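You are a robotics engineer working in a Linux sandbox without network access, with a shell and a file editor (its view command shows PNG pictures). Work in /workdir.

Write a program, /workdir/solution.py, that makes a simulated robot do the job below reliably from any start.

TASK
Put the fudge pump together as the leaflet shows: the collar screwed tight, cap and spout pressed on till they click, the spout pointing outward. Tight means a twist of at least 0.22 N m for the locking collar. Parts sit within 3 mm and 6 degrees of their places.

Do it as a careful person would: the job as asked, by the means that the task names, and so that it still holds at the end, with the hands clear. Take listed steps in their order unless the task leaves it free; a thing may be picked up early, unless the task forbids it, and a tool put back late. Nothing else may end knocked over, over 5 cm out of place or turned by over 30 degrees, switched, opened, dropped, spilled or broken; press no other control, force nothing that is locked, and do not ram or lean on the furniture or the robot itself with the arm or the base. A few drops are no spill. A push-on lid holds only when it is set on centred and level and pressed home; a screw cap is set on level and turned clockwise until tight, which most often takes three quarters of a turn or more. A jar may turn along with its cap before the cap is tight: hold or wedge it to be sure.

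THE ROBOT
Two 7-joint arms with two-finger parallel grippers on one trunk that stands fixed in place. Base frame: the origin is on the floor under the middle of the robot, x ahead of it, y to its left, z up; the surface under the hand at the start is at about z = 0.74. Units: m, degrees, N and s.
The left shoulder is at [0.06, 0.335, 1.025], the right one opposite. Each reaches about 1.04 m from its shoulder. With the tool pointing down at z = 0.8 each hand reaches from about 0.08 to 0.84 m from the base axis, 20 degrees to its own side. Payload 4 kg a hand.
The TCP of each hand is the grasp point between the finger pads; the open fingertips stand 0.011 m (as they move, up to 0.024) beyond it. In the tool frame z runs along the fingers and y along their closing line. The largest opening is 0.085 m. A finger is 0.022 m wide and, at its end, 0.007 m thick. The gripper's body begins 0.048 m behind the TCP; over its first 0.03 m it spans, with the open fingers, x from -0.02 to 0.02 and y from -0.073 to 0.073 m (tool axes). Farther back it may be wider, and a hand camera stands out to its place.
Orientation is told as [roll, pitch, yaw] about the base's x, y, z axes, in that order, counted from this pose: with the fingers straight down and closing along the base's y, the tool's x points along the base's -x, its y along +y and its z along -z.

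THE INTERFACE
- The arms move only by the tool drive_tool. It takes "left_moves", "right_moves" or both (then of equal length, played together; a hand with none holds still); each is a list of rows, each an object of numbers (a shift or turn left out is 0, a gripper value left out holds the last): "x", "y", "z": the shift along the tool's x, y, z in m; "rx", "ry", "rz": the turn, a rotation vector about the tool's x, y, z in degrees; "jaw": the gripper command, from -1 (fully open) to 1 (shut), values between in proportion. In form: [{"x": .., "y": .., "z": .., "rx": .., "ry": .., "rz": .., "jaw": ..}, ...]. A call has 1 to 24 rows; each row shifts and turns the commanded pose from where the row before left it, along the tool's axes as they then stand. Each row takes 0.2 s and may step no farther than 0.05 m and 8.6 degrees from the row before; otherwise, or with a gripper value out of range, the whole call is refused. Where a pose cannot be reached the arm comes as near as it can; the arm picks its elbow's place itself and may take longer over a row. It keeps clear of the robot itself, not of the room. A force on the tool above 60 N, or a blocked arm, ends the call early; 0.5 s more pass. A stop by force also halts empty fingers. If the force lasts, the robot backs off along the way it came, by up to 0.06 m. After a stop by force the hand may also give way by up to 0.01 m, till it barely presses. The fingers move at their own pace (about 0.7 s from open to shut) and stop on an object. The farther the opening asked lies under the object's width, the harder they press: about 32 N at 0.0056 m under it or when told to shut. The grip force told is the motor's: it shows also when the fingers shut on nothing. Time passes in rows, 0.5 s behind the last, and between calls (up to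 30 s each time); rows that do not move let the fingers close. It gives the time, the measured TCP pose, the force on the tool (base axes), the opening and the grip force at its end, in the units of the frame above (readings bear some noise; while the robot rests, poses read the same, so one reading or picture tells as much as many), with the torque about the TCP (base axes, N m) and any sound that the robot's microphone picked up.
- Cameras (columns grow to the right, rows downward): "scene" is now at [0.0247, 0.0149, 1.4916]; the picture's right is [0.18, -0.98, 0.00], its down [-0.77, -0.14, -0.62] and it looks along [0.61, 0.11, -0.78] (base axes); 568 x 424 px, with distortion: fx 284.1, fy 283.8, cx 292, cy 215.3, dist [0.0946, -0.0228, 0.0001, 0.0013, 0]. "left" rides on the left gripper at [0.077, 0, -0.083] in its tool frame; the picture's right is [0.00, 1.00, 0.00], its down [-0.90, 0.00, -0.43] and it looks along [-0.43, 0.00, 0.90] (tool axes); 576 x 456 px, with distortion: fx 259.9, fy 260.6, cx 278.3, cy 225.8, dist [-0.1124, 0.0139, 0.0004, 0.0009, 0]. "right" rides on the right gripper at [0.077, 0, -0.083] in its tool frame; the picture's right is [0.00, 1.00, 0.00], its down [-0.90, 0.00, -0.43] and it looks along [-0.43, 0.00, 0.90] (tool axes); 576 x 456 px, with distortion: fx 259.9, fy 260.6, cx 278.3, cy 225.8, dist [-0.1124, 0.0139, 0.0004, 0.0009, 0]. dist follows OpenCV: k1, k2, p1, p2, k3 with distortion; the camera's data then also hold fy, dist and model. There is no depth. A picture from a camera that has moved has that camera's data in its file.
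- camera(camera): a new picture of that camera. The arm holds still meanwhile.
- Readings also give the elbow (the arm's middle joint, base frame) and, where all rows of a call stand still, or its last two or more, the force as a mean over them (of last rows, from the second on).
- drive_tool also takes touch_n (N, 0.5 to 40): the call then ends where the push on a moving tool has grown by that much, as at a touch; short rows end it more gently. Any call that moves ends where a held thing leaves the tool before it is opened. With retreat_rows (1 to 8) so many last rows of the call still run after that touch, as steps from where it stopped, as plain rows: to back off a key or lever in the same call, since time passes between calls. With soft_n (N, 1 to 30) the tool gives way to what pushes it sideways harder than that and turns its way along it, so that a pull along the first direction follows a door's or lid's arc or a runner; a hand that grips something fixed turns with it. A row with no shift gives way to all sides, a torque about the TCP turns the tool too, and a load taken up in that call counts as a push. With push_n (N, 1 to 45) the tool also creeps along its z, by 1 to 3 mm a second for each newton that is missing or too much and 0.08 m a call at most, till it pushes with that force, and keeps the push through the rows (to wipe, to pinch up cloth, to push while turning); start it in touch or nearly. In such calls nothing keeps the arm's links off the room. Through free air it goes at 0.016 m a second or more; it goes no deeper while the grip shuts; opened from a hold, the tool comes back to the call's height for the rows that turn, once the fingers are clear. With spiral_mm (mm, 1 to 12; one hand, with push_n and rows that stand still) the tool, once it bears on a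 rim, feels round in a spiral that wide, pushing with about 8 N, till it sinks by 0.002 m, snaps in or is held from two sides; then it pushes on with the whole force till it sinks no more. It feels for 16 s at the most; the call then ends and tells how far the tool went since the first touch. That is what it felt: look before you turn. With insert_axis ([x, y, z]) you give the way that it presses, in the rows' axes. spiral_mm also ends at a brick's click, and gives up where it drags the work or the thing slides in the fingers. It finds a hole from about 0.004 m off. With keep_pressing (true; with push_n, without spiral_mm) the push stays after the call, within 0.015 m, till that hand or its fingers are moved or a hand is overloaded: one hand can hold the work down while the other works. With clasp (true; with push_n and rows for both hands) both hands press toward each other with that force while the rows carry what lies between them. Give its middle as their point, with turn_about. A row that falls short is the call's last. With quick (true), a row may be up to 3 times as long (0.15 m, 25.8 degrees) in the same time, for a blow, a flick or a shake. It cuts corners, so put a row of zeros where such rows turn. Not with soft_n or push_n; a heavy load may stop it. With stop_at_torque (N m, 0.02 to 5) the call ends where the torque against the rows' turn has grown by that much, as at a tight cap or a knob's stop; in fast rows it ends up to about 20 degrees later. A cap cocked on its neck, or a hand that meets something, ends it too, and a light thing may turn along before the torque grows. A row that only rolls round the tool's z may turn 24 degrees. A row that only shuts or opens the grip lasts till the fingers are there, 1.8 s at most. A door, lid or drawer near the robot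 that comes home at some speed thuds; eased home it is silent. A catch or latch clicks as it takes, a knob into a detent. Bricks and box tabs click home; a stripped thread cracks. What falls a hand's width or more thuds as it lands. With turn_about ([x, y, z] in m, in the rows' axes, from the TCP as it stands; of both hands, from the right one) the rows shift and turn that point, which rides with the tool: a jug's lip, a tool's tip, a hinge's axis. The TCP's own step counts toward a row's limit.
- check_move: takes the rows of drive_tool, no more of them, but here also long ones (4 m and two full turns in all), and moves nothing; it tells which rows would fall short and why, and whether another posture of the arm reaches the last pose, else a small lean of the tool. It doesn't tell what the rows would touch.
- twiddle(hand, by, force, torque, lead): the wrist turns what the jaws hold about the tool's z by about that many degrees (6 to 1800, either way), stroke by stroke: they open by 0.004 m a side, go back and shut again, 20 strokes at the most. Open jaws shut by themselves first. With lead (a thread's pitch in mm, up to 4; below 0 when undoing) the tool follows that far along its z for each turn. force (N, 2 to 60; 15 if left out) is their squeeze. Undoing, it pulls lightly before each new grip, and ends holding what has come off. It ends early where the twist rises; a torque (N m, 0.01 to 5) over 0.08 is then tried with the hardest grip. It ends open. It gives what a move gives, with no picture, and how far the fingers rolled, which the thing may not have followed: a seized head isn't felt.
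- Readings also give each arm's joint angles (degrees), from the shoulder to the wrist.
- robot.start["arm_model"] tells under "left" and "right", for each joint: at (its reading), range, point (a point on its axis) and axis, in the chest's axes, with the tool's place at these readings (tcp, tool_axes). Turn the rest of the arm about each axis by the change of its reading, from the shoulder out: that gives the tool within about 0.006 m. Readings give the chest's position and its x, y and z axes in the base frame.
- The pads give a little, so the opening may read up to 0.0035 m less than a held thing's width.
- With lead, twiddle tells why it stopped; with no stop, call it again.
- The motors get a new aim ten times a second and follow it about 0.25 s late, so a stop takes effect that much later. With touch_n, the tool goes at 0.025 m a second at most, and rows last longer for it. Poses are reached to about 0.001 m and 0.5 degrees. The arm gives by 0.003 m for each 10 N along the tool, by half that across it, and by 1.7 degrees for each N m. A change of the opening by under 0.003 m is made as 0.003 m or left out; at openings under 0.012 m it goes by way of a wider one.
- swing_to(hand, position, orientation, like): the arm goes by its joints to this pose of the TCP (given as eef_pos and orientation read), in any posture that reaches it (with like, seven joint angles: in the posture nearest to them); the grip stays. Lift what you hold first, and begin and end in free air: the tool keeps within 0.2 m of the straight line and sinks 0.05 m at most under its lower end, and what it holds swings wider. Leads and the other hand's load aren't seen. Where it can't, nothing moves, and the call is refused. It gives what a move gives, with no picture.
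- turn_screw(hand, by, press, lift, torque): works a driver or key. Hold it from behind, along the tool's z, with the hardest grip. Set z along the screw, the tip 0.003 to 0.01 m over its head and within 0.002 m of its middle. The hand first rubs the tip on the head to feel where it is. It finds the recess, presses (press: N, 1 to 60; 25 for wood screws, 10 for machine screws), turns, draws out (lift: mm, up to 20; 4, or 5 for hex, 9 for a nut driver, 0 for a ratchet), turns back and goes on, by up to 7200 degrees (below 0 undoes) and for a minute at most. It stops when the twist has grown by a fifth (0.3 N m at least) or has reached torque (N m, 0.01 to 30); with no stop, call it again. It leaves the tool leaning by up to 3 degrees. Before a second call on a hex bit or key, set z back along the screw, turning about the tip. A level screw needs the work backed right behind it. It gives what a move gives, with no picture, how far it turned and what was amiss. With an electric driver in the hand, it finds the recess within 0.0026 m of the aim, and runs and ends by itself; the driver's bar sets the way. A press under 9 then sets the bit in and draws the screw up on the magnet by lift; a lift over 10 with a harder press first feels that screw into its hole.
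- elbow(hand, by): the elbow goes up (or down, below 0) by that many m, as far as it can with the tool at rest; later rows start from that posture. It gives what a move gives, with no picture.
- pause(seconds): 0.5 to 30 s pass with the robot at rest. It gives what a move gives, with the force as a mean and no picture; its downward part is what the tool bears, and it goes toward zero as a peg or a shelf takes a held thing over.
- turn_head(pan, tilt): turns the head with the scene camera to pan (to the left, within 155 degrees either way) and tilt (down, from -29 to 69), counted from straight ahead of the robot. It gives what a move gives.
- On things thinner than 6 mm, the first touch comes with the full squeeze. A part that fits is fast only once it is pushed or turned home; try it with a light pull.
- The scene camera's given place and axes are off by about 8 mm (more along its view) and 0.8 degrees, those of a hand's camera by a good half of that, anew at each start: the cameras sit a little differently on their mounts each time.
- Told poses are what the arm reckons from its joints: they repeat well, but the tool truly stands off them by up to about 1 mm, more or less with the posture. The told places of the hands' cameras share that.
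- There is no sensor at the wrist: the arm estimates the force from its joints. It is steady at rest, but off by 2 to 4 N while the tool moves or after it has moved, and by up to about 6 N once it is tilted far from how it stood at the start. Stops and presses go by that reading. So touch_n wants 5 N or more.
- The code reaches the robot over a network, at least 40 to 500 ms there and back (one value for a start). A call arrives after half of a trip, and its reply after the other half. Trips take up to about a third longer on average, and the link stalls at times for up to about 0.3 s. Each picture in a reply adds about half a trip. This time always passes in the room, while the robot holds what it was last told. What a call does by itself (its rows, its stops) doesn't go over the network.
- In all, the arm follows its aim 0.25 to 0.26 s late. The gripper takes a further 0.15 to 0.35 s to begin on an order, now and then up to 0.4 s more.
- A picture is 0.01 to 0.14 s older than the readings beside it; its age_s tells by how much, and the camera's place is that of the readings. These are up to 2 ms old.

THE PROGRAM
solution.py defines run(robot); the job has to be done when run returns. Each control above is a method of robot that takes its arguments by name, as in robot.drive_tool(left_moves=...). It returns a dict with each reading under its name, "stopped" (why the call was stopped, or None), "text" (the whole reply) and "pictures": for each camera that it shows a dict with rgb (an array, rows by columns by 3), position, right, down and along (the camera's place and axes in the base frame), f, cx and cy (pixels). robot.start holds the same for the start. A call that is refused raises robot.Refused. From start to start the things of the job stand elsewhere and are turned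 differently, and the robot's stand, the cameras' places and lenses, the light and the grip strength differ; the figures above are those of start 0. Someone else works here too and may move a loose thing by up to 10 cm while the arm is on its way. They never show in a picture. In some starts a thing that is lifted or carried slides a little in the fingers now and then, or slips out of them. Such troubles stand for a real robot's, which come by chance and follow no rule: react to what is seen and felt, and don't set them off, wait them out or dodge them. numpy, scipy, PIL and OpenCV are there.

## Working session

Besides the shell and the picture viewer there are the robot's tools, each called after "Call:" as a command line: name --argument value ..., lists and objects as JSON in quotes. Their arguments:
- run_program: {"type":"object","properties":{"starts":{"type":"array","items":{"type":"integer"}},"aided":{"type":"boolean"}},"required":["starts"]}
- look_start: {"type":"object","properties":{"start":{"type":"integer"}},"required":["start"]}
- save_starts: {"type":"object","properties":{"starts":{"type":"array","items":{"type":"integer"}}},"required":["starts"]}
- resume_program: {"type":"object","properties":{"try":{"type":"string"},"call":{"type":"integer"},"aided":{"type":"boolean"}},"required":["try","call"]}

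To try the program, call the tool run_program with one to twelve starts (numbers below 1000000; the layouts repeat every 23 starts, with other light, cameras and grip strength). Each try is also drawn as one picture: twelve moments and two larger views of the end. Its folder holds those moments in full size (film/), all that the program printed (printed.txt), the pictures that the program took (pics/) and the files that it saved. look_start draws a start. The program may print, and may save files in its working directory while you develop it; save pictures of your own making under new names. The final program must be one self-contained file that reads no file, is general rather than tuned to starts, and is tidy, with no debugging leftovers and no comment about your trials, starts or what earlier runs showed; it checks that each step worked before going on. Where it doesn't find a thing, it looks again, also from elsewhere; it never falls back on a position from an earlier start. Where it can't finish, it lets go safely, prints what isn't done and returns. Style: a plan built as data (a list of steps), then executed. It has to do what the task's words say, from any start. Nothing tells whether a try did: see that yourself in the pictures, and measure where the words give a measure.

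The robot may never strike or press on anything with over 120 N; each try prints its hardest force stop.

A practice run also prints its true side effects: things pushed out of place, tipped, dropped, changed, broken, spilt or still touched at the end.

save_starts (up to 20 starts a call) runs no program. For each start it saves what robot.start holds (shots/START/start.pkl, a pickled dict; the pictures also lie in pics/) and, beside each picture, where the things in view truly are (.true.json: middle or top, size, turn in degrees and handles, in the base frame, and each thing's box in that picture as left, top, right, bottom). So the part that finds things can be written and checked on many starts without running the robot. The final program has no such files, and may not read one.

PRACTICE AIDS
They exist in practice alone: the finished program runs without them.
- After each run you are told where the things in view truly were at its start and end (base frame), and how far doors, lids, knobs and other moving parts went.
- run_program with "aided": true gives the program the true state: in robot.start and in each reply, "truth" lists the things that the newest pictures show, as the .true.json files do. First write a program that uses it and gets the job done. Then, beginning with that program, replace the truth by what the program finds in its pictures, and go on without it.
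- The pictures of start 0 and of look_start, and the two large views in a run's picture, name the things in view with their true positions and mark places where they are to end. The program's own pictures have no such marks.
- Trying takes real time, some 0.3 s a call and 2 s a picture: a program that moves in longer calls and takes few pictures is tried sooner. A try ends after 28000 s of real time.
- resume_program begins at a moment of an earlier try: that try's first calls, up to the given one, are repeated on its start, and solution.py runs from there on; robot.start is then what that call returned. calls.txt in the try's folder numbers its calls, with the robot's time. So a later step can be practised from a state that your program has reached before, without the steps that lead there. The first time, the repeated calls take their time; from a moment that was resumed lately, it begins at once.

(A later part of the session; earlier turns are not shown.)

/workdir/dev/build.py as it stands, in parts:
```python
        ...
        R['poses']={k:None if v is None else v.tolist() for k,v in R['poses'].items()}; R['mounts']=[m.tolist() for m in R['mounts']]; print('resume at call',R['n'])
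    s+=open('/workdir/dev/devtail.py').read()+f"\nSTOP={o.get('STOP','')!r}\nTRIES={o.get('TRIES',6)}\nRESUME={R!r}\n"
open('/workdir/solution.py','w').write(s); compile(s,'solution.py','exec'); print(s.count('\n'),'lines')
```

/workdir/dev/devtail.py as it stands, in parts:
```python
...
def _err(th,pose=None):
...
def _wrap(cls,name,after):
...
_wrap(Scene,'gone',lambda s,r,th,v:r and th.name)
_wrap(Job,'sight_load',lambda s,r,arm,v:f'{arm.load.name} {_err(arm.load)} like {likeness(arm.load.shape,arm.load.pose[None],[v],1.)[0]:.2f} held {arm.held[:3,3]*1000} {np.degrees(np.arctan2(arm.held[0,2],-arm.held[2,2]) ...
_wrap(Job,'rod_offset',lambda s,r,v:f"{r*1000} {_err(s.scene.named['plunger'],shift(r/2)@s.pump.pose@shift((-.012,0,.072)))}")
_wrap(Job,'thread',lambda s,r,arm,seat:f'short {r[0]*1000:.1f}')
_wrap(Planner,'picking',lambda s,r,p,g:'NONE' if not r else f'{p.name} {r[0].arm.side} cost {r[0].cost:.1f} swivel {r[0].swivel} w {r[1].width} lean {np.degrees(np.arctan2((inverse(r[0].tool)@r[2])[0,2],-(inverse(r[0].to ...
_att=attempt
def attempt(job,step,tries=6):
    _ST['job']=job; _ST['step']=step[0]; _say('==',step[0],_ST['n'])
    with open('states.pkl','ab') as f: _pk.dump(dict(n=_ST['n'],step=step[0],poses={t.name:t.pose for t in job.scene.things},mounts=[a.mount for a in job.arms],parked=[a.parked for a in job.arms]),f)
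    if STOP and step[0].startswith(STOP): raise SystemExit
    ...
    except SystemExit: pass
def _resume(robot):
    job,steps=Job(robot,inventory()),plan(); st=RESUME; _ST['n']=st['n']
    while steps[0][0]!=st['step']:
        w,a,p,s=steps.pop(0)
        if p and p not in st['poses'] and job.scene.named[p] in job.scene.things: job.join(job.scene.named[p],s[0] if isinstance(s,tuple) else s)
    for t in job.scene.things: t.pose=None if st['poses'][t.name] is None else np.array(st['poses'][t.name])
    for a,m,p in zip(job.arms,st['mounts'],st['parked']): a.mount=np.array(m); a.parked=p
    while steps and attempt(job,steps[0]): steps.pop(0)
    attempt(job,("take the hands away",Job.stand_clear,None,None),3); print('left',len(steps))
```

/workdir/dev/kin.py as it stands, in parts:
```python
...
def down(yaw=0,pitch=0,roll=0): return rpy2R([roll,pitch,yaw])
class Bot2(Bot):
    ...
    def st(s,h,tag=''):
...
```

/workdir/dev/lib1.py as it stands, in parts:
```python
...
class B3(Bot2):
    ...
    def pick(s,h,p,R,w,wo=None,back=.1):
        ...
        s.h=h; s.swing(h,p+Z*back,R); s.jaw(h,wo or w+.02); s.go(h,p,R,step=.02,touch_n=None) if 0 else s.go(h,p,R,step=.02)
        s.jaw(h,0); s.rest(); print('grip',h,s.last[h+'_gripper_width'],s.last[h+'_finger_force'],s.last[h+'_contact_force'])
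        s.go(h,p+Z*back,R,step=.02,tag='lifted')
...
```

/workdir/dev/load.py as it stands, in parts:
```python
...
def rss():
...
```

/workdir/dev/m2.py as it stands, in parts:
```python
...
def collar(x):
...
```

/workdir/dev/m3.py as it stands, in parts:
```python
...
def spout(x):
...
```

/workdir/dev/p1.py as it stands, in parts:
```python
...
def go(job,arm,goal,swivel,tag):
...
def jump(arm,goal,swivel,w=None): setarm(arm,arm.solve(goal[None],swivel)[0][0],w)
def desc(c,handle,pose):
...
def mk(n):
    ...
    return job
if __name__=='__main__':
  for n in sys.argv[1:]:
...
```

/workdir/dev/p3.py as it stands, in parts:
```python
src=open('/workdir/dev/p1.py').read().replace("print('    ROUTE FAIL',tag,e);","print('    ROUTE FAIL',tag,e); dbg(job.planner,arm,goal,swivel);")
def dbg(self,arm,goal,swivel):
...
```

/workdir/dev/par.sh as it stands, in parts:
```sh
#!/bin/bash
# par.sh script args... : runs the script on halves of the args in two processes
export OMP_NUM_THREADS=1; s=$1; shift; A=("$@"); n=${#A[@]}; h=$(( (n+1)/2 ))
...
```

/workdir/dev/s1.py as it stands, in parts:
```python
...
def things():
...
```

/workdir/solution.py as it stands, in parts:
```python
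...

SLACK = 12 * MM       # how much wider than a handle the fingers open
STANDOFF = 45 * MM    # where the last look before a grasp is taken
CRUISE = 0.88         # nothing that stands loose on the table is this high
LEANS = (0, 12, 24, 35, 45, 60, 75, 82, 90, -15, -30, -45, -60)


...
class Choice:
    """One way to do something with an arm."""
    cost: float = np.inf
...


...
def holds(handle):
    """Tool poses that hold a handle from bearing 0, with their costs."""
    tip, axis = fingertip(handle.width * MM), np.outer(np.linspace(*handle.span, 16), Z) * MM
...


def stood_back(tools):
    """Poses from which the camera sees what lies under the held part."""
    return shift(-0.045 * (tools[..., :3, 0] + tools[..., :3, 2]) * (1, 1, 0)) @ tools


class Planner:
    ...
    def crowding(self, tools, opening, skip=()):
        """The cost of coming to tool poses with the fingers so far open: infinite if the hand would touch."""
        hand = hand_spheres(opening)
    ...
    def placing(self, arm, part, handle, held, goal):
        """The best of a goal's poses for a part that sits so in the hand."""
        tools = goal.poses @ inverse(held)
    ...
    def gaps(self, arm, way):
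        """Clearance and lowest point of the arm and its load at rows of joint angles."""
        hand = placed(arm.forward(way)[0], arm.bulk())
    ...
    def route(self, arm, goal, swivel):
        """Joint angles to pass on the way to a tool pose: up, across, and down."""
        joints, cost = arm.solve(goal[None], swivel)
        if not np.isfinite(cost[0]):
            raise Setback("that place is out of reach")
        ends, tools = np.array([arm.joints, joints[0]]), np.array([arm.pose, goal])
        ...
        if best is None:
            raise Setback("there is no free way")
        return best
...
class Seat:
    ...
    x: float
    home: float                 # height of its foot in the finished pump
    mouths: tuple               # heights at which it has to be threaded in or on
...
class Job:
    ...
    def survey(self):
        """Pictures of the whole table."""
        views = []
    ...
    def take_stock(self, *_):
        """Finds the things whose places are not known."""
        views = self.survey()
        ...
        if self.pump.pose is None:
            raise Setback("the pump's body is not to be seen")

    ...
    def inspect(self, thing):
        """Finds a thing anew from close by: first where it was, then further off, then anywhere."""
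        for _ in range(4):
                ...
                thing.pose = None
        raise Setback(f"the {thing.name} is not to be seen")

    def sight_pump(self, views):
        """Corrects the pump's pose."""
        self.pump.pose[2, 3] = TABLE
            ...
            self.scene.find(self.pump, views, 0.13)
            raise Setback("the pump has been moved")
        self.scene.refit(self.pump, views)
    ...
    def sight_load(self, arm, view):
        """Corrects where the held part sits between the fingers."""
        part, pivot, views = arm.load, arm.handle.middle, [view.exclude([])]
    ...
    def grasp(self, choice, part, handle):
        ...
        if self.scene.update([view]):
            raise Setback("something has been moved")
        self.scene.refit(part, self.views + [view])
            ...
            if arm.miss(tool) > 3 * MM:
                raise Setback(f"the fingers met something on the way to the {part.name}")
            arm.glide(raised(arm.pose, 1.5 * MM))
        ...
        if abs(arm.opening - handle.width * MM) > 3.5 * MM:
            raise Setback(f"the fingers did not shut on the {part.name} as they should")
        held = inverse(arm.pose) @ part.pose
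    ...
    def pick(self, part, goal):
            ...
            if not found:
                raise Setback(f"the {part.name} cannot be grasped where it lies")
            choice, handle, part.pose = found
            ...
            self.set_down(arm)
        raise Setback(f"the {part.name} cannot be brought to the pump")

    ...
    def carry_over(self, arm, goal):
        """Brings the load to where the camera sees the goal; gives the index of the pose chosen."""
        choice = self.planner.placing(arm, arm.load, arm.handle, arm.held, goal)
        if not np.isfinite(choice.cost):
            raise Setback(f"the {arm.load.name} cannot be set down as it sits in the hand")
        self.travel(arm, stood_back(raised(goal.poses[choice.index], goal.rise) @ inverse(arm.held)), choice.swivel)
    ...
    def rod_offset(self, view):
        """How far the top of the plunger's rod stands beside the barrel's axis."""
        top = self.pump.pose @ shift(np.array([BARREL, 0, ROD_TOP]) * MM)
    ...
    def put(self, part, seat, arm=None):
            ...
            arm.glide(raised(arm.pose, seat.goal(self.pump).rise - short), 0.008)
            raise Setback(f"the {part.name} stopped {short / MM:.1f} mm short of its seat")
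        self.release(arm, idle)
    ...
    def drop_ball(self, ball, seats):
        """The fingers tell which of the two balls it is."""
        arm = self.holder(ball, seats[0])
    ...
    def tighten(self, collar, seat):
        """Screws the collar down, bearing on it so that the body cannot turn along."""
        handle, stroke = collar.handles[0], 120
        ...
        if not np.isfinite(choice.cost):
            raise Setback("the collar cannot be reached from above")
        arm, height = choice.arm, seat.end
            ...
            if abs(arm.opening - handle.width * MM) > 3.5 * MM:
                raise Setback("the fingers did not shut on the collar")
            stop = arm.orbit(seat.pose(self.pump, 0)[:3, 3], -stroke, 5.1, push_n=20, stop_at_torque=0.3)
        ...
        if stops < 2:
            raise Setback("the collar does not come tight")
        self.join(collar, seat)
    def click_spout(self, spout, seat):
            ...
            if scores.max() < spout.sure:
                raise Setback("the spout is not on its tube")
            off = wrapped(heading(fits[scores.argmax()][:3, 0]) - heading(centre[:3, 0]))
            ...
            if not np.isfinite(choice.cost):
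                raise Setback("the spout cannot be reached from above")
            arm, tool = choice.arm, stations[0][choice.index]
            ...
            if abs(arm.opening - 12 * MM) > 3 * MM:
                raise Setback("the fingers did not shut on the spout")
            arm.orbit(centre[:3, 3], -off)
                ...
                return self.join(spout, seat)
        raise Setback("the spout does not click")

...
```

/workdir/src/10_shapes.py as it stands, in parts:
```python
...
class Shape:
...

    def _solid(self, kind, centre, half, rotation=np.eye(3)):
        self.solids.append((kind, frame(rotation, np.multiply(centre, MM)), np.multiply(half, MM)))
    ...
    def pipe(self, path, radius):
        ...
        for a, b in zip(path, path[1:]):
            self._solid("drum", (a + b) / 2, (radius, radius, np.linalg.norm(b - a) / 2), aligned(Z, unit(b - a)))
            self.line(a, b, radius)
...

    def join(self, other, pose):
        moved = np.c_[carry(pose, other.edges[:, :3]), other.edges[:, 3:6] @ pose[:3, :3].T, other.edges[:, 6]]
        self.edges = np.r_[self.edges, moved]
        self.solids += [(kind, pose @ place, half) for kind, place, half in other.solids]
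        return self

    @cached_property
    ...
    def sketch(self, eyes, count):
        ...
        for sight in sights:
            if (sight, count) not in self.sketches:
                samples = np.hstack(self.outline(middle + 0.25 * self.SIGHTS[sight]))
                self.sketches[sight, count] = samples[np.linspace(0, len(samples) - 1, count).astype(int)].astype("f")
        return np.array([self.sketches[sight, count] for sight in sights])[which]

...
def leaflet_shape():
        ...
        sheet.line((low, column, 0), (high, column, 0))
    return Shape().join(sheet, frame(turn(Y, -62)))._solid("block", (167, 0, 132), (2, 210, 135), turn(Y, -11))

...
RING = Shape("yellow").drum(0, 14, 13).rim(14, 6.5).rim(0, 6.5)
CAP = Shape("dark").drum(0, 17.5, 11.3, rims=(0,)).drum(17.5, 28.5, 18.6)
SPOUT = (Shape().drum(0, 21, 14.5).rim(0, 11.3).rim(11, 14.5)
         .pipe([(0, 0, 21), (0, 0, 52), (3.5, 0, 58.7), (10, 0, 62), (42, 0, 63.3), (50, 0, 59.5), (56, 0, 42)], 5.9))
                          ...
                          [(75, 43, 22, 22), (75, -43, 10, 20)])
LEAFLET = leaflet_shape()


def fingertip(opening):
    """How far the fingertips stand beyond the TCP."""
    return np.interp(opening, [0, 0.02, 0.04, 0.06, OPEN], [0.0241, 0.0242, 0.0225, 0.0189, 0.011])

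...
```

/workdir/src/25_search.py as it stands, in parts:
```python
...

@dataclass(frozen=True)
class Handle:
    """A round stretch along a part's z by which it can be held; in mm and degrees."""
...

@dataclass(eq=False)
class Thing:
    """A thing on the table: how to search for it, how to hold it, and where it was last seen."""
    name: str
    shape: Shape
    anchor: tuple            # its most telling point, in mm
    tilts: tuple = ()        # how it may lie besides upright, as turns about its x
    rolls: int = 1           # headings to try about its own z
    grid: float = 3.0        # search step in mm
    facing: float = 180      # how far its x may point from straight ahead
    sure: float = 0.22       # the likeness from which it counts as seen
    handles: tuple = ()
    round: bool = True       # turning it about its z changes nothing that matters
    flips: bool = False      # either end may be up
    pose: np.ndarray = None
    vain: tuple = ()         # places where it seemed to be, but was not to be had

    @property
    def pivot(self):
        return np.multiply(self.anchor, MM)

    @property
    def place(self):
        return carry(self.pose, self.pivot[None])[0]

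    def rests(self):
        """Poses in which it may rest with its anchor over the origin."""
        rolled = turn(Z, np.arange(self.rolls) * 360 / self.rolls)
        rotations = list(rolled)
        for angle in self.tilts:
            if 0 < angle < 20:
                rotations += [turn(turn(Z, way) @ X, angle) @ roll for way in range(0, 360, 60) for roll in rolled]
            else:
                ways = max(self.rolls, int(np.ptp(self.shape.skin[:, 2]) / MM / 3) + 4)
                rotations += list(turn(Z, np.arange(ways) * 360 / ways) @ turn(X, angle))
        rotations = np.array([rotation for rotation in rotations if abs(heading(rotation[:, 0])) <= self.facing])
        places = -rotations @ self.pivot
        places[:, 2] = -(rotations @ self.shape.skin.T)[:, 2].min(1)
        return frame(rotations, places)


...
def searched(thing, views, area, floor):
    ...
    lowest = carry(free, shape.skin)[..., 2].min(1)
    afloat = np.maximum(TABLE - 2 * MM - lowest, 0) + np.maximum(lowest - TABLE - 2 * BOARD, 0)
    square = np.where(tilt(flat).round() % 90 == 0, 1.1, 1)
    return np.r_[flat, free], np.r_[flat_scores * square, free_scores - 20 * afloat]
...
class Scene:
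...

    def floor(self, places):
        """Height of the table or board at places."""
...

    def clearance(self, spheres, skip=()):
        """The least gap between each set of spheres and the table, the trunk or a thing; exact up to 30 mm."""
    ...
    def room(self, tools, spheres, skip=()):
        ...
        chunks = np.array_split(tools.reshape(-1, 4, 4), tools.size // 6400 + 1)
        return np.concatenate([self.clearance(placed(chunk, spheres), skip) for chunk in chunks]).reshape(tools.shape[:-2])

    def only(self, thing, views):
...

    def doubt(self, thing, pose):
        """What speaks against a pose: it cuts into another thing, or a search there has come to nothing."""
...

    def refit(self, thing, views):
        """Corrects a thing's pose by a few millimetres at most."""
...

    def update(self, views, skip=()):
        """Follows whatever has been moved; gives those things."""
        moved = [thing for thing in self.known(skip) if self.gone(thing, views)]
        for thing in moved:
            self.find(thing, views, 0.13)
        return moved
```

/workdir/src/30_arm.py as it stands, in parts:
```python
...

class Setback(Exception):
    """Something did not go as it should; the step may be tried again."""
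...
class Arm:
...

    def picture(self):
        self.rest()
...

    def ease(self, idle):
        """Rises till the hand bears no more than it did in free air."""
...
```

```bash
cd /workdir && python - <<'EOF'
p='src/25_search.py'; s=open(p).read()
a=s.index('@dataclass(frozen=True)\nclass Handle'); b=s.index('@dataclass(eq=False)\nclass Thing')
s=s[:a]+'''@dataclass(eq=False)
class Handle:
    """A round stretch by which a part can be held; in mm and degrees."""
    width: float
    span: tuple              # its lower and upper end
    lows: tuple              # heights to try for the pads' lowest corner
    lean: float = None       # the lean of the hand that suits the pump best; none: only for moving the part aside
    rests: tuple = (0,)      # tilts of the stretch at which the part can be set down, the best first
    bearings: tuple = ()     # the sides from which to take it, the best first; none: from any side
    foot: tuple = (0, 0, 0)  # where its heights count from, in the part's frame
    pitch: float = 0         # how far it is turned from the part's z toward its x

    @property
    def pose(self):
        return frame(turn(Y, self.pitch), np.multiply(self.foot, MM))

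    @property
    def middle(self):
        return carry(self.pose, np.mean(self.span) * MM * Z[None])[0]

    def fits(self, opening):
        return abs(opening - self.width * MM) < 4 * MM

    def squared(self, held):
        """The part's pose in the tool frame once the pads have centred this stretch between them."""
        axis, middle = (held @ self.pose)[:3, 2], carry(held, self.middle[None])[0]
        rotation = aligned(axis, unit(axis * (1, 0, 1))) @ held[:3, :3]
        return frame(rotation, middle * (1, 0, 1) - rotation @ self.middle)


@dataclass
class Goal:
    """Poses that will do for a part, their costs, and from how far above it comes down."""
    poses: np.ndarray
    costs: np.ndarray
    rise: float


@dataclass(frozen=True)
class Seat:
    """Where a part goes, in the frame of the pump's body; in mm and degrees."""
    x: float
    home: float              # height of its foot in the finished pump
    mouths: tuple            # heights at which it has to be threaded in or on
    let_go: float = None     # height at which the hand leaves it, if not at home
    drops: bool = False      # it falls from there, into the body
    click: float = 0         # force that presses it home as it is set on, in N
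    feel: bool = True        # it may be rubbed round on a rim to find its way
    yaws: tuple = tuple(range(0, 360, 15))
    yaw_cost: float = 0

    @property
    def end(self):
        return self.home if self.let_go is None else self.let_go

    def local(self, height, yaw=0):
        return shift(np.array([self.x, 0, height]) * MM) @ spin(yaw)


'''+s[b:]
s=s.replace("    handles: tuple = ()\n","    handles: tuple = ()\n    seat: Seat = None\n")
s=s.replace("    afloat = np.maximum(TABLE - 2 * MM - lowest, 0) + np.maximum(lowest - TABLE - 2 * BOARD, 0)\n",
"    afloat = np.maximum(TABLE - 2 * MM - lowest, 0) + np.maximum(lowest - floor(free[:, :2, 3]) - 1.5 * BOARD, 0)\n")
a=s.index('    def floor(self'); b=s.index('    def clearance(self')
s=s[:a]+'''    def floor(self, places, skip=()):
        """Height of the table, of a board, or of the pump's foot or cover at places."""
        heights = np.full(len(places), TABLE)
        for thing, level in product(self.known(skip), (TABLE + BOARD, TABLE + 103 * MM)):
            if thing.shape.colour == "teal" or thing is self.pump:
                under = carry(inverse(thing.pose), np.c_[places, np.full(len(places), level - 1.5 * MM)])
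                inside = thing.shape.distance(under) < 0
                heights[inside] = np.maximum(heights[inside], level)
        return heights

'''+s[b:]
a=s.index('    def doubt(self'); b=s.index('    def refit(self')
s=s[:a]+'''    def overlap(self, thing, pose):
        """How deep a thing would cut into another at that pose."""
        skin = carry(pose, thing.shape.skin)
        return max([-other.shape.distance(carry(inverse(other.pose), skin)).min() for other in self.known([thing])
                    if other.shape.colour != "teal"] + [0])

    def find(self, thing, views, within=None):
        """Searches the table, or so far around the thing's last place; tells whether it was found."""
        area = self.AREA if within is None else thing.place[:2] + np.outer((-1, 1), (within, within))
        poses, scores = searched(thing, self.only(thing, views), area, lambda places: self.floor(places, [thing]))
        scores = scores - [60 * max(self.overlap(thing, pose) - 1.5 * MM, 0) for pose in poses]
        poses, scores = poses[scores >= thing.sure], scores[scores >= thing.sure]
        if len(poses):
            for place in thing.vain:
                scores -= 0.15 * (np.linalg.norm(carry(poses, thing.pivot[None])[:, 0] - place, axis=1) < 0.015)
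            thing.pose = poses[scores.argmax()]
            self.refit(thing, views)
        return bool(len(poses))

'''+s[b:]
a=s.index('    def update(self')
s=s[:a]+'''    def update(self, views, skip=()):
        """Follows whatever has been moved; tells whether anything was."""
        places = {thing: thing.place for thing in self.known(skip) if self.gone(thing, views)}
        for thing in places:
            self.find(thing, views, 0.13)
        return any(np.linalg.norm(thing.place - place) > 6 * MM for thing, place in places.items())
'''
s=s.replace('''    def rests(self):''','''    def forget(self):
        self.vain, self.pose = (*self.vain, self.place), None

    def rests(self):''')
s=s.replace('''        return np.concatenate([self.clearance(placed(chunk, spheres), skip) for chunk in chunks]).reshape(tools.shape[:-2])
''','''        gaps = [self.clearance(placed(chunk, spheres), skip) for chunk in chunks]
        return np.concatenate(gaps).reshape(tools.shape[:-2])
''')
open(p,'w').write(s)

p='src/10_shapes.py'; s=open(p).read()
s=s.replace('''    def join(self, other, pose):
        moved = np.c_[carry(pose, other.edges[:, :3]), other.edges[:, 3:6] @ pose[:3, :3].T, other.edges[:, 6]]
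        self.edges = np.r_[self.edges, moved]
        self.solids += [(kind, pose @ place, half) for kind, place, half in other.solids]
        return self
''','''    def plus(self, other, pose, edges=True):
        """A new shape of this and another; without its edges, the other only hides things."""
        both = Shape(self.colour, self.spacing, self.sparkle)
        moved = np.c_[carry(pose, other.edges[:, :3]), other.edges[:, 3:6] @ pose[:3, :3].T, other.edges[:, 6]]
        both.edges = np.r_[self.edges, moved] if edges else self.edges
        both.solids = self.solids + [(kind, pose @ place, half) for kind, place, half in other.solids]
        return both
''')
s=s.replace("Shape().join(sheet,","Shape().plus(sheet,").replace("._solid(",".solid(").replace("def _solid(","def solid(")
s=s.replace(".drum(17.5, 28.5, 18.6)\n",'.drum(17.5, 28.5, 18.6).solid("drum", (0, 0, 30), (10, 10, 3))\n')
s=s.replace("LEAFLET = leaflet_shape()\n","""LEAFLET = leaflet_shape()
ROD = Shape(spacing=2).drum(-30, -1.5, 5.8, rims=(1,))
FINISHED = Shape().drum(100, 119, 70, -5.5).drum(119, 138, 27, -12).drum(138, 209, 19, -12)
BARREL, TUBE = -12, 34
NECK_TOP, TUBE_TOP, ROD_TOP = 116, 114, 190
""")
s=s.replace('''        if (sight, count) not in''','''        if (sight, count) not in''')
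s=s.replace('''                samples = np.hstack(self.outline(middle + 0.25 * self.SIGHTS[sight]))
''','''                samples = np.hstack(self.outline(middle + 0.25 * self.SIGHTS[sight]))
                samples = samples if len(samples) else self.edges[:, :6]
''')
open(p,'w').write(s)
EOF
cat > src/40_planning.py <<'EOF'
# ---------------------------------------------------------------- choosing poses and ways

SLACK = 12 * MM       # how much wider than a handle the fingers open
STANDOFF = 45 * MM    # how far the hand stands back before and after a grasp
HOVER = 14 * MM       # how high over a mouth a part arrives
CRUISE = 0.88         # nothing that stands loose on the table is this high
LEANS = (0, 12, 24, 35, 45, 60, 75, 82, 90, *range(105, 346, 15))


@dataclass
class Choice:
    """One way to do something with an arm."""
    cost: float = np.inf
    arm: Arm = None
    swivel: float = 0
    tool: np.ndarray = None
    index: int = 0


def cheapest(choices):
    return min(choices, key=lambda choice: choice.cost, default=Choice())


def holds(handle):
    """Tool poses that hold a handle from bearing 0, with their costs."""
    tip, axis = fingertip(handle.width * MM), np.outer(np.linspace(*handle.span, 16), Z) * MM
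    lean, low, back = np.array(list(product(LEANS, handle.lows, (0, 4, 7, -3))), float).T
    height = low + 11 * (np.abs(np.cos(np.radians(lean))) + np.abs(np.sin(np.radians(lean))))
    tools = backed(frame(leaning(0, lean), np.c_[-back, 0 * back, height] * MM), tip - 11 * MM)
    x, _, z = np.moveaxis(carry(inverse(tools), axis), 2, 0)
    purchase = np.clip(np.min([11 * MM - np.abs(x), tip - z, z - tip + 37 * MM], 0), 0, 5 * MM).sum(1)
    purchase /= purchase.max()
    unhandy = 4 if handle.lean is None else np.abs(wrapped(lean - handle.lean)) / 12
    costs = np.minimum(unhandy, 4) + np.abs(back) / 5 + 3 * (1 - purchase)
    return tools[purchase > 0.3], costs[purchase > 0.3]


def stood_back(tools):
    """Poses from which the camera sees what lies under the held part."""
    return shift(-0.045 * (tools[..., :3, 0] + tools[..., :3, 2]) * (1, 1, 0)) @ tools


class Planner:
    def __init__(self, scene, arms):
        self.scene, self.arms = scene, arms
        self.random, self.whim = np.random.default_rng(0), 0.0

    def whims(self, count):
        """Random costs, so that a step that is tried again is tried differently."""
        return self.whim * self.random.random(count)

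    def crowding(self, tools, opening, skip=()):
        """The cost of coming to tool poses with the fingers so far open: infinite if the hand would touch."""
        hand = hand_spheres(opening)
        costs = np.where(self.scene.room(tools, hand, skip) >= 0, 0, np.inf)
        free = tools[costs == 0]
        way = np.array([backed(free, 0.008), backed(free, 0.02), backed(free, STANDOFF)])
        astray = shift(3 * MM * np.array([X, -X, Y, -Y]))[:, None] @ free
        gaps = self.scene.room(np.r_[way, astray], hand, skip)
        costs[costs == 0] = np.where(gaps[:3].min(0) >= 0, np.maximum(-gaps[3:].min(0), 0) / MM * 1.5, np.inf)
        return costs + self.whims(len(tools))

    def options(self, arms, stations, costs, skip=()):
        """For each arm and each tool pose of the first station, the best way through all stations."""
        usable, choices = np.flatnonzero(np.isfinite(costs)), []
        for arm in arms if len(usable) else ():
            totals = []
            for swivel in arm.SWIVELS:
                joints, awkward = map(np.array, zip(*[arm.solve(station[usable], swivel) for station in stations]))
                smooth = np.abs(np.diff(joints, axis=0)).max(axis=(0, 2), initial=0) < 90
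                gaps = np.min([self.scene.clearance(arm.forearm(way), skip) for way in joints], 0)
                total = costs[usable] + awkward.max(0) + 40 * np.maximum(0.07 - gaps, 0)
                totals.append(np.where(smooth & (gaps > 0.022), total, np.inf))
            choices += [Choice(total.min(), arm, arm.SWIVELS[total.argmin()], stations[0][k], k)
                        for k, total in zip(usable, np.transpose(totals)) if np.isfinite(total.min())]
        return choices

    def seat_goal(self, part, *_):
        seat = part.seat
        poses = self.scene.pump.pose @ seat.local(seat.end, seat.yaws)
        return Goal(poses, seat.yaw_cost * np.abs(seat.yaws), (seat.mouths[0] - seat.end) * MM + HOVER)

    def table_goal(self, part, handle, held):
        """Ways to rest a held part on free places of the table."""
        axis = (held @ handle.pose)[:3, 2]
        lean = np.degrees(np.arctan2(axis[0], -axis[2]))
        leans = [(wrapped(lean + side * rest), 2 * rank) for rank, rest in enumerate(handle.rests) for side in (1, -1)]
        lean, unsteady = min(leans, key=lambda option: option[1] + 10 * (not -50 < option[0] < 60))
        poses = frame(leaning(np.arange(0, 360, 30), lean)) @ held
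        skins = carry(poses, part.shape.skin)
        middles = (skins.min(1) + skins.max(1)) / 2
        middles[:, 2] = skins[..., 2].min(1)
        radius = np.linalg.norm((skins[0] - middles[0])[:, :2], axis=1).max()
        places = np.array(list(product(np.arange(0.39 + radius, 0.7, 0.02), np.arange(-0.4, 0.5, 0.02), [TABLE])))
        spokes = turn(Z, np.arange(0, 360, 15)) @ X
        costs = 5 * np.linalg.norm(places[:, :2] - (0.5, self.scene.pump.pose[1, 3]), axis=1)
        for reach, height, cost in ((radius / 3, 0.012, 50), (radius, 0.012, 50), (radius + 0.02, 0.012, 2),
                                    (radius + 0.05, 0.06, 2), (radius + 0.07, 0.11, 2)):
            ring = places[:, None] + reach * spokes + height * Z
            costs += cost * (self.scene.clearance(np.dstack([ring, np.full(ring.shape[:2], 0.011)]), [part]) < 0)
        best = np.argsort(costs + self.whims(len(costs)))[:3]
        poses = shift(places[best, None] - middles) @ poses
        return Goal(poses.reshape(-1, 4, 4), np.repeat(costs[best], len(middles)) + unsteady, 0.04)

    def placing(self, arm, part, handle, held, goal):
        """The best of a goal's poses for a part that sits so in the hand."""
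        tools = goal.poses @ inverse(held)
        costs = goal.costs + self.crowding(tools, handle.width * MM + SLACK, [part])
        over = raised(tools, goal.rise)
        return cheapest(self.options([arm], [backed(tools, STANDOFF), tools, over, stood_back(over)], costs, [part]))

    def grasps(self, part, handles):
        """Ways to take a part, the best first: choice, handle, the part's pose, and a mark that like grasps share."""
        poses, grasps = [part.pose], []
        if part.flips and tilt(part.pose) > 45:
            poses.append(part.pose @ frame(turn(X, 180), part.shape.skin[:, 2].max() * Z))
        for pose, handle in product(poses, handles):
            forms, costs = holds(handle)
            stretch = pose @ handle.pose
            bearings = np.array(handle.bearings or heading(stretch[2, :3]) + np.arange(0, 360, 15))
            tools = (stretch @ spin(bearings) @ forms[:, None]).reshape(-1, 4, 4)
            costs = np.add.outer(costs, 0.4 * bool(handle.bearings) * np.arange(len(bearings))).ravel()
            steep = np.flatnonzero(tools[:, 2, 2] < -0.55)
            tools, kinds = tools[steep], steep // len(bearings) if part.round else steep
            costs = costs[steep] + self.crowding(tools, handle.width * MM + SLACK) + 2 * np.abs(tools[:, 2, 1])
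            grasps += [(choice, handle, pose, (choice.arm, handle, kinds[choice.index]))
                       for choice in self.options(self.arms, [tools, backed(tools, STANDOFF)], costs)]
        return sorted(grasps, key=lambda grasp: grasp[0].cost)

    def picking(self, part, aside=False):
        """The best grasp from which a part can be brought to its seat, or else aside to a free place."""
        handles = [handle for handle in part.handles if aside or handle.lean is not None]
        best, least, tried = None, np.inf, set()
        for choice, handle, pose, kind in self.grasps(part, handles):
            if choice.cost >= least or len(tried) > (20 if best else 150):
                break
            if kind not in tried:
                tried.add(kind)
                held = inverse(choice.tool) @ pose
                goal = (self.table_goal if aside else self.seat_goal)(part, handle, held)
                total = choice.cost + self.placing(choice.arm, part, handle, held, goal).cost
                if total < least:
                    best, least = (choice, handle, pose), total
        return best

    def viewpoints(self, point, skip, count, straight=False):
        """Places well apart, or straight above a point, from which one hand's camera sees it."""
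        arm = min(self.arms, key=lambda arm: np.linalg.norm(arm.shoulder - point) + 0.04 * arm.parked)
        bearing = heading(point - arm.shoulder)
        offsets = ((0,), (0,)) if straight else ((-0.13, -0.06, 0, 0.04), (-0.07, 0, 0.07))
        lean, ahead, aside, height = np.array(list(product((15, 35, 55), *offsets, (0.995, 1.03, 1.07, 1.11)))).T
        eyes = np.c_[ahead, aside, height] @ turn(Z, bearing).T + point * (1, 1, 0)
        tools = frame(leaning(bearing, lean), eyes) @ shift(-MOUNT[:3, 3])
        sight = carry(inverse(tools @ MOUNT), point[None])[:, 0]
        rays = np.linspace(point + 0.02 * unit(eyes - point), eyes, 30, axis=1)
        blocked = self.scene.clearance(np.dstack([rays, np.full(rays.shape[:2], 0.008)]), skip) < 0
        costs = 15 * (height - 0.995) + (lean - 15) / 30 + 3 * blocked + self.whims(len(tools))
        costs[(sight[:, 1] / sight[:, 2] < -0.3) | (sight[:, 1] / sight[:, 2] > 0.4)] += 4
        costs[self.scene.room(tools, hand_spheres(OPEN)) < 0.02] = np.inf
        choices, chosen = self.options([arm], [tools], costs), []
        while choices and len(chosen) < count:
            chosen.append(min(choices, key=lambda choice: choice.cost + sum(
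                40 * max(0.13 - np.linalg.norm(eyes[choice.index] - eyes[other.index]), 0) for other in chosen)))
        return chosen

    def gaps(self, arm, way):
        """Clearance and lowest point of the arm and its load at rows of joint angles."""
        hand = placed(arm.forward(way)[0], arm.bulk())
        return (self.scene.clearance(np.concatenate([hand, arm.forearm(way)], 1), [arm.load]),
                (hand[..., 2] - hand[..., 3]).min(1))

    def route(self, arm, goal, swivel):
        """Joint angles to pass on the way to a tool pose: up, across, and down."""
        joints, cost = arm.solve(goal[None], swivel)
        if not np.isfinite(cost[0]):
            raise Setback("that place is out of reach")
        ends, tools = np.array([arm.joints, joints[0]]), np.array([arm.pose, goal])
        end_gaps, lowest = self.gaps(arm, ends)
        inward = unit((arm.shoulder - tools[:, :3, 3]) * (1, 1, 0))
        best, most = None, 0
        levels, pulls = CRUISE + np.arange(0, 0.17, 0.03), (0, 0.06, 0.12, 0.2)
        for level, *pull in sorted(product(levels, pulls, pulls), key=sum):
            moves = np.outer(np.maximum(level - lowest, 0), Z) + np.c_[pull] * inward
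            vias = np.array([arm.solve(via[None], end[2])[0][0] for via, end in zip(shift(moves) @ tools, ends)])
            vias = np.clip(ends + wrapped(vias - ends), arm.low, arm.high)
            across = np.linspace(*vias, int(np.abs(vias[1] - vias[0]).max() / 4) + 3)
            gaps, heights = self.gaps(arm, np.r_[np.linspace(ends, vias, 10).reshape(-1, 7), across])
            safe = min((gaps[:20].reshape(-1, 2) - np.minimum(end_gaps - 2 * MM, 5 * MM)).min() * 8 + 5 * MM,
                       gaps[20:].min(), heights[20:].min() - CRUISE + 0.03)
            if safe > most:
                best, most = [*vias, ends[1]], safe
            if safe >= 0.018:
                break
        if best is None:
            raise Setback("there is no free way")
        return best
EOF
cat > src/50_job.py <<'EOF'
# ---------------------------------------------------------------- doing the job

TOUCH = 7             # the rise in force that counts as a touch, in N


class Worker:
    """Gets about, looks at things, and takes and leaves them."""

    def __init__(self, robot, things):
        self.arms = [Arm(robot, "left"), Arm(robot, "right")]
        self.scene = Scene(things)
        self.pump = self.scene.pump
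        self.planner = Planner(self.scene, self.arms)
        self.views = []

    def travel(self, arm, goal, swivel=0):
        for other in self.arms:
            if other is not arm:
                self.park(other)
        self.move(arm, goal, swivel)

    def move(self, arm, goal, swivel):
        *vias, last = self.planner.route(arm, goal, swivel)
        for via in vias:
            if min(np.abs(via - arm.joints).max(), np.abs(via - last).max()) > 1:
                arm.swing(via)
        arm.swing(last, goal)
        arm.rest()

    def park(self, arm):
        if not arm.parked:
            self.move(arm, frame(leaning(0, 10), (0.36, 1.4 * arm.shoulder[1], 1.02)), 0)
            arm.parked = True

    def survey(self):
        """Pictures of the whole table."""
        views, height = [], 0.93 + max(self.pump.shape.skin[:, 2].max() - 0.12, 0)
        stops = [(0.41, 0.13), (0.56, 0.13), (0.71, 0.13), (0.71, 0.39), (0.56, 0.39), (0.41, 0.39)]
        for arm in self.arms:
            shots = []
            for x, y in stops:
                place = (x - 0.01 * self.planner.whim, 0.03 + y * np.sign(arm.shoulder[1]), height)
                self.travel(arm, frame(leaning(0, 10 + (x > 0.7) * (15 + 200 * (height - 0.93))), place))
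                arm.open_wide()
                shots.append((arm.picture(), arm.pose))
            if arm.mount is MOUNT:
                arm.mount = calibrated_mount([picture for picture, _ in shots])
            views += [View(picture, tool, arm.mount, OPEN) for picture, tool in shots]
        return views

    def take_stock(self, *_):
        """Finds the things whose places are not known."""
        self.views = []
        views = self.survey()
        self.scene.update(views)
        for thing in self.scene.things:
            if thing.pose is None:
                self.scene.find(thing, views)
        if self.pump.pose is None:
            raise Setback("the pump's body is not to be seen")

    def look_round(self, point, skip, count=3, straight=False):
        """New views of a point, by which all things in sight but those to skip are followed."""
        self.views = []
        for choice in self.planner.viewpoints(point, skip, count, straight):
            self.travel(choice.arm, choice.tool, choice.swivel)
            choice.arm.open_wide()
            self.views.append(choice.arm.look())
        if not self.views:
            raise Setback("there is no place to look from")
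        self.scene.update(self.views, skip)

    def inspect(self, thing):
        """Finds a thing anew from close by: first where it was, then further off, then anywhere."""
        for _ in range(4):
            if thing.pose is None:
                self.take_stock()
            if thing.pose is None:
                break
            self.look_round(thing.place, [thing])
            if self.scene.find(thing, self.views, 0.02):
                return
            if not self.scene.find(thing, self.views, 0.15):
                thing.forget()
        raise Setback(f"the {thing.name} is not to be seen")

    def sight_pump(self, views):
        """Corrects the pump's pose."""
        self.pump.pose[2, 3] = TABLE
        if self.scene.gone(self.pump, views):
            self.scene.find(self.pump, views, 0.13)
            raise Setback("the pump has been moved")
        self.scene.refit(self.pump, views)
        self.pump.pose = levelled(self.pump.pose)

    def sight_load(self, arm, view):
        """Corrects where the held part sits between the fingers."""
        part, pivot, views = arm.load, arm.handle.middle, [view.exclude([])]
        pose = arm.pose @ arm.held
        closing, along = arm.pose[:3, 1], (pose @ arm.handle.pose)[:3, 2]
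        axes = np.c_[np.cross(closing, along), closing, along]
        tipping, rolling = 3 * bool(part.tilts) + 0.01, 3 * (not part.round) + 0.01
        slid = climbed(part.shape, pose[None], views, (3, 0.2, 2, 0.2, 2 * tipping, rolling),
                       np.repeat([4, 2.5, 1.5], 4), pivot, axes)[0][0]
        fits = np.array([refined(part.shape, start, views, (1.5, 0.2, 0.7, 0.2, tipping, rolling), pivot, axes)
                         for start in (pose, slid)])
        part.pose = fits[np.argmax(likeness(part.shape, fits, views, 1.0) * (1.15, 1))]
        arm.held = inverse(arm.pose) @ part.pose

    def grasp(self, part, choice, handle, pose):
        """Comes to a handle, looks once more, shuts the fingers on it and lifts the part."""
        arm, part.pose = choice.arm, pose
        self.travel(arm, backed(choice.tool, STANDOFF + 0.01), choice.swivel)
        arm.jaw(handle.width * MM + SLACK)
        view = arm.look()
        if self.scene.update([view], [part]) or self.scene.gone(part, [view]):
            raise Setback("something has been moved")
        self.scene.refit(part, self.views + [view])
        if part.round:
            part.pose = unspun(pose, part.pose, handle.middle)
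        tool = unspun(pose, part.pose, handle.middle) @ inverse(pose) @ choice.tool
        arm.reach(backed(tool, 0.025))
        if arm.glide(tool, 0.005, touch_n=TOUCH + 1):
            if arm.miss(tool) > 3 * MM:
                raise Setback(f"the fingers met something on the way to the {part.name}")
            arm.glide(raised(arm.pose, 1.5 * MM))
        elif arm.miss(tool) > 0.8 * MM:
            arm.glide(tool)
        arm.jaw(0)
        if not handle.fits(arm.opening):
            raise Setback(f"the fingers did not shut on the {part.name} as they should")
        arm.load, arm.handle, arm.held = part, handle, handle.squared(inverse(arm.pose) @ part.pose)
        self.lift(arm)
        return arm

    def lift(self, arm):
        """Raises the hand straight up till it and its load are clear of everything."""
        rises = np.arange(0.03, 0.15, 0.01)
        clear = self.scene.room(raised(arm.pose, rises[:, None]), arm.bulk(), [arm.load]) > 0
        arm.glide(raised(arm.pose, rises[np.argmax(clear)]), 0.01)
        arm.check_load()

    def carry_over(self, arm, goal):
        """Brings the load to where the camera sees the goal; gives the index of the pose chosen."""
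        choice = self.planner.placing(arm, arm.load, arm.handle, arm.held, goal)
        if not np.isfinite(choice.cost):
            raise Setback(f"the {arm.load.name} cannot be set down as it sits in the hand")
        self.travel(arm, stood_back(raised(goal.poses[choice.index], goal.rise) @ inverse(arm.held)), choice.swivel)
        arm.check_load()
        return choice.index

    def set_down(self, arm):
        """Leaves the load on a free place of the table."""
        goal = self.planner.table_goal(arm.load, arm.handle, arm.held)
        pose = goal.poses[self.carry_over(arm, goal)]
        self.sight_load(arm, arm.look())
        arm.reach(raised(pose, goal.rise) @ inverse(arm.held), 2 * MM)
        idle = arm.upthrust()
        arm.glide(raised(pose, -4 * MM) @ inverse(arm.held), 0.003, touch_n=TOUCH)
        arm.release(idle)

    def move_aside(self, part):
        found = self.planner.picking(part, aside=True)
        if not found:
            raise Setback(f"the {part.name} cannot be grasped where it lies")
        self.set_down(self.grasp(part, *found))

    def holder(self, part):
        return next((arm for arm in self.arms if arm.load is part), None)

    def recover(self):
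        """After a setback: notes what the hands still hold, and takes them back from whatever they are at."""
        for arm in self.arms:
            if arm.parked:
                continue
            arm.rest()
            hemmed = self.planner.gaps(arm, arm.joints[None])[0][0] < 0.012
            if arm.load:
                arm.load.pose = arm.pose @ arm.held
                if not arm.handle.fits(arm.opening):
                    arm.load.pose[2, 3], arm.load = TABLE, None
            if hemmed and arm.load:
                self.lift(arm)
            elif hemmed:
                arm.jaw(min(arm.opening + SLACK * (arm.read("finger_force") > 3), OPEN))
                arm.glide(backed(arm.pose, STANDOFF), 0.01)

    def stand_clear(self, *_):
        for arm in self.arms:
            if arm.load:
                self.set_down(arm)
        for arm in self.arms:
            self.park(arm)


class Fitter(Worker):
    """The actions that the plan names. Each can be run again after a setback, and leaves out what is done."""

    def on_seat(self, part, height, yaw=0):
        return self.pump.pose @ part.seat.local(height, yaw)

    def near_seat(self, part):
        return part.pose is not None and np.linalg.norm((part.pose - self.on_seat(part, 0))[:2, 3]) < 0.03

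    def sight_seat(self, part):
        """Looks for a part on its seat; gives its height over home and its yaw, or None if it is not there."""
        seat, before = part.seat, part.pose
        part.pose = self.on_seat(part, seat.home, heading(before[:3, 0]) - heading(self.pump.pose[:3, 0]))
        self.look_round(part.place, [part, self.pump], 1 if seat.drops else 3, seat.drops)
        self.sight_pump(self.views)
        home, views = self.on_seat(part, seat.home), [view.exclude([]) for view in self.views]
        shape = part.shape if seat.drops else part.shape.plus(self.pump.shape, inverse(seat.local(seat.home)), False)
        rises, yaws = (0,) if seat.drops else (0, 3, 6, 9), (0,) if part.round else range(0, 360, 6)
        starts = np.array([raised(home, rise * MM) @ spin(yaw) for rise in rises for yaw in yaws])
        starts = starts[np.argsort(-likeness(shape, starts, views, 2))[:4]]
        sigmas = (0.7, 0.7, 0 if seat.drops else 1.5, 0, 0, 0 if part.round else 3)
        fits, scores = climbed(shape, starts, views, sigmas, np.repeat([2, 1.4, 1], 3), np.zeros(3))
        self.score = scores.max()
        if scores.max() < SEEN:
            part.pose = before
            return None
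        part.pose = fits[scores.argmax()]
        return (part.pose - home)[2, 3], wrapped(heading(part.pose[:3, 0]) - heading(home[:3, 0]))

    def take(self, part):
        """Grasps a part that is not on its seat yet, if need be by way of a free place on the table."""
        if self.holder(part) or self.near_seat(part) and self.sight_seat(part):
            return
        for _ in range(4):
            self.inspect(part)
            found = self.planner.picking(part)
            if found:
                return self.grasp(part, *found)
            self.move_aside(part)
        raise Setback(f"the {part.name} cannot be brought to the pump")

    def gauge(self, ball):
        """The fingers tell which of the two balls it is."""
        arm = self.holder(ball)
        if arm:
            ball.seat = OUTLET_VALVE if arm.opening < arm.handle.width * MM else INLET_VALVE

    def make_room(self, *_):
        """Moves aside the parts that the finished pump would hem in."""
        finished = Thing("finished pump", FINISHED, (0, 0, 0), pose=self.pump.pose)
        for part in self.scene.known():
            if part.seat and np.linalg.norm((part.place - self.pump.place)[:2]) < 0.2:
                self.scene.things.append(finished)
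                hemmed = not self.planner.picking(part) and not self.planner.picking(part, aside=True)
                self.scene.things.remove(finished)
                if hemmed:
                    self.inspect(part)
                    self.move_aside(part)

    def rod_offset(self, view):
        """How far the top of the plunger's rod stands beside the barrel's axis."""
        top = self.pump.pose @ shift(np.array([BARREL, 0, ROD_TOP]) * MM)
        fit = climbed(ROD, top[None], [view], (1.5, 1.5, 0, 0, 0, 0), (2, 2, 1.5, 1, 1), np.zeros(3))[0][0]
        return (refined(ROD, fit, [view], (1, 1, 0.2, 0.5, 0.5, 0.01), np.zeros(3)) - top)[:3, 3] * (1, 1, 0)

    def line_up(self, arm):
        """Brings the load to just over its last mouth; gives its yaw there."""
        part, seat = arm.load, arm.load.seat
        yaw = seat.yaws[self.carry_over(arm, self.planner.seat_goal(part))]
        view = arm.look()
        self.sight_load(arm, view)
        if len(seat.mouths) == 1:
            self.sight_pump([view])
        offset = shift(self.rod_offset(view) if seat.mouths == (ROD_TOP,) else np.zeros(3))
        for mouth in seat.mouths:
            arm.reach(offset @ self.on_seat(part, mouth + 9, yaw) @ inverse(arm.held))
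            arm.check_load()
            view = arm.look()
            self.sight_load(arm, view)
            if mouth != seat.mouths[0]:
                self.pump.pose = levelled(refined(self.pump.shape, self.pump.pose, [view],
                                                  (1, 1, 0.2, 0.01, 0.01, 1), self.pump.pivot))
            arm.reach(offset @ self.on_seat(part, mouth + 4, yaw) @ inverse(arm.held), 0.4 * MM)
        return yaw

    def put(self, part):
        """Lowers a held part onto its seat and leaves it there."""
        arm, seat = self.holder(part), part.seat
        if not arm:
            return
        end = self.on_seat(part, seat.end, self.line_up(arm)) @ inverse(arm.held)
        idle, arm.sounds = arm.upthrust(), ""
        arm.glide(end if seat.drops else raised(end, -5 * MM), 0.003, touch_n=TOUCH)
        if arm.above(end) > 3 * MM and seat.feel:
            arm.feel()
        if seat.click and arm.above(end) < 5 * MM:
            arm.press(seat.click)
        short = arm.above(end)
        if short > 3 * MM or seat.click and not arm.heard_click():
            arm.ease(idle)
            raise Setback(f"the {part.name} stopped {short / MM:.1f} mm short of its seat")
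        arm.release(idle)

    def tighten(self, collar):
        """Screws the collar down, bearing on it so that the body cannot turn along."""
        seat, handle, stroke = collar.seat, collar.handles[0], 120
        opening, yaws = handle.width * MM + 6 * MM, np.arange(0.0, 360, 15)
        grip = backed(frame(leaning(0, 0), (handle.span[0] + 1) * MM * Z), fingertip(opening))
        stations = [self.on_seat(collar, seat.end, yaws - turned) @ grip for turned in (0, stroke / 2, stroke)]
        costs = self.planner.crowding(stations[0], opening, [collar])
        choice = cheapest(self.planner.options(self.arms, [raised(stations[0], 0.025), *stations], costs))
        if not np.isfinite(choice.cost):
            raise Setback("the collar cannot be reached from above")
        arm, height = choice.arm, seat.end
        self.travel(arm, choice.tool, choice.swivel)
        self.sight_pump([arm.look()])
        arm.jaw(opening)
        idle, stops = arm.upthrust(), 0
        for _ in range(18):
            tool = self.on_seat(collar, height, yaws[choice.index]) @ grip
            arm.reach(tool)
            arm.jaw(0)
            if not handle.fits(arm.opening):
                raise Setback("the fingers did not shut on the collar")
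            stop = arm.orbit(self.on_seat(collar, 0)[:3, 3], -stroke, 5.1, push_n=20, stop_at_torque=0.3)
            height = np.clip(height + arm.above(tool) / MM, seat.home, seat.end)
            arm.ease(idle)
            arm.jaw(opening)
            stops = stops + 1 if stop else 0
            if stops == 2:
                break
        arm.glide(raised(arm.pose, 0.025), 0.01)
        if stops < 2:
            raise Setback("the collar does not come tight")

    def turn_spout(self, spout):
        """Turns the spout outward on its tube by its level pipe, and presses it home if the grip allows."""
        seen, width = self.sight_seat(spout), 12 * MM
        if not seen:
            raise Setback("the spout is not on its tube")
        centre, off = self.on_seat(spout, spout.seat.end), seen[1]
        along, side, lean = np.array(list(product((7, 20, 32), (0, 180), (0, 15, 30, -15)))).T
        grips = backed(frame(leaning(side, lean), np.c_[along, 0 * along, 0 * along + 57] * MM), 0.013)
        stations = [centre @ spin(off * share) @ grips for share in (1, 0.5, 0)]
        costs = (along > 7) * 5 + np.abs(lean) / 15
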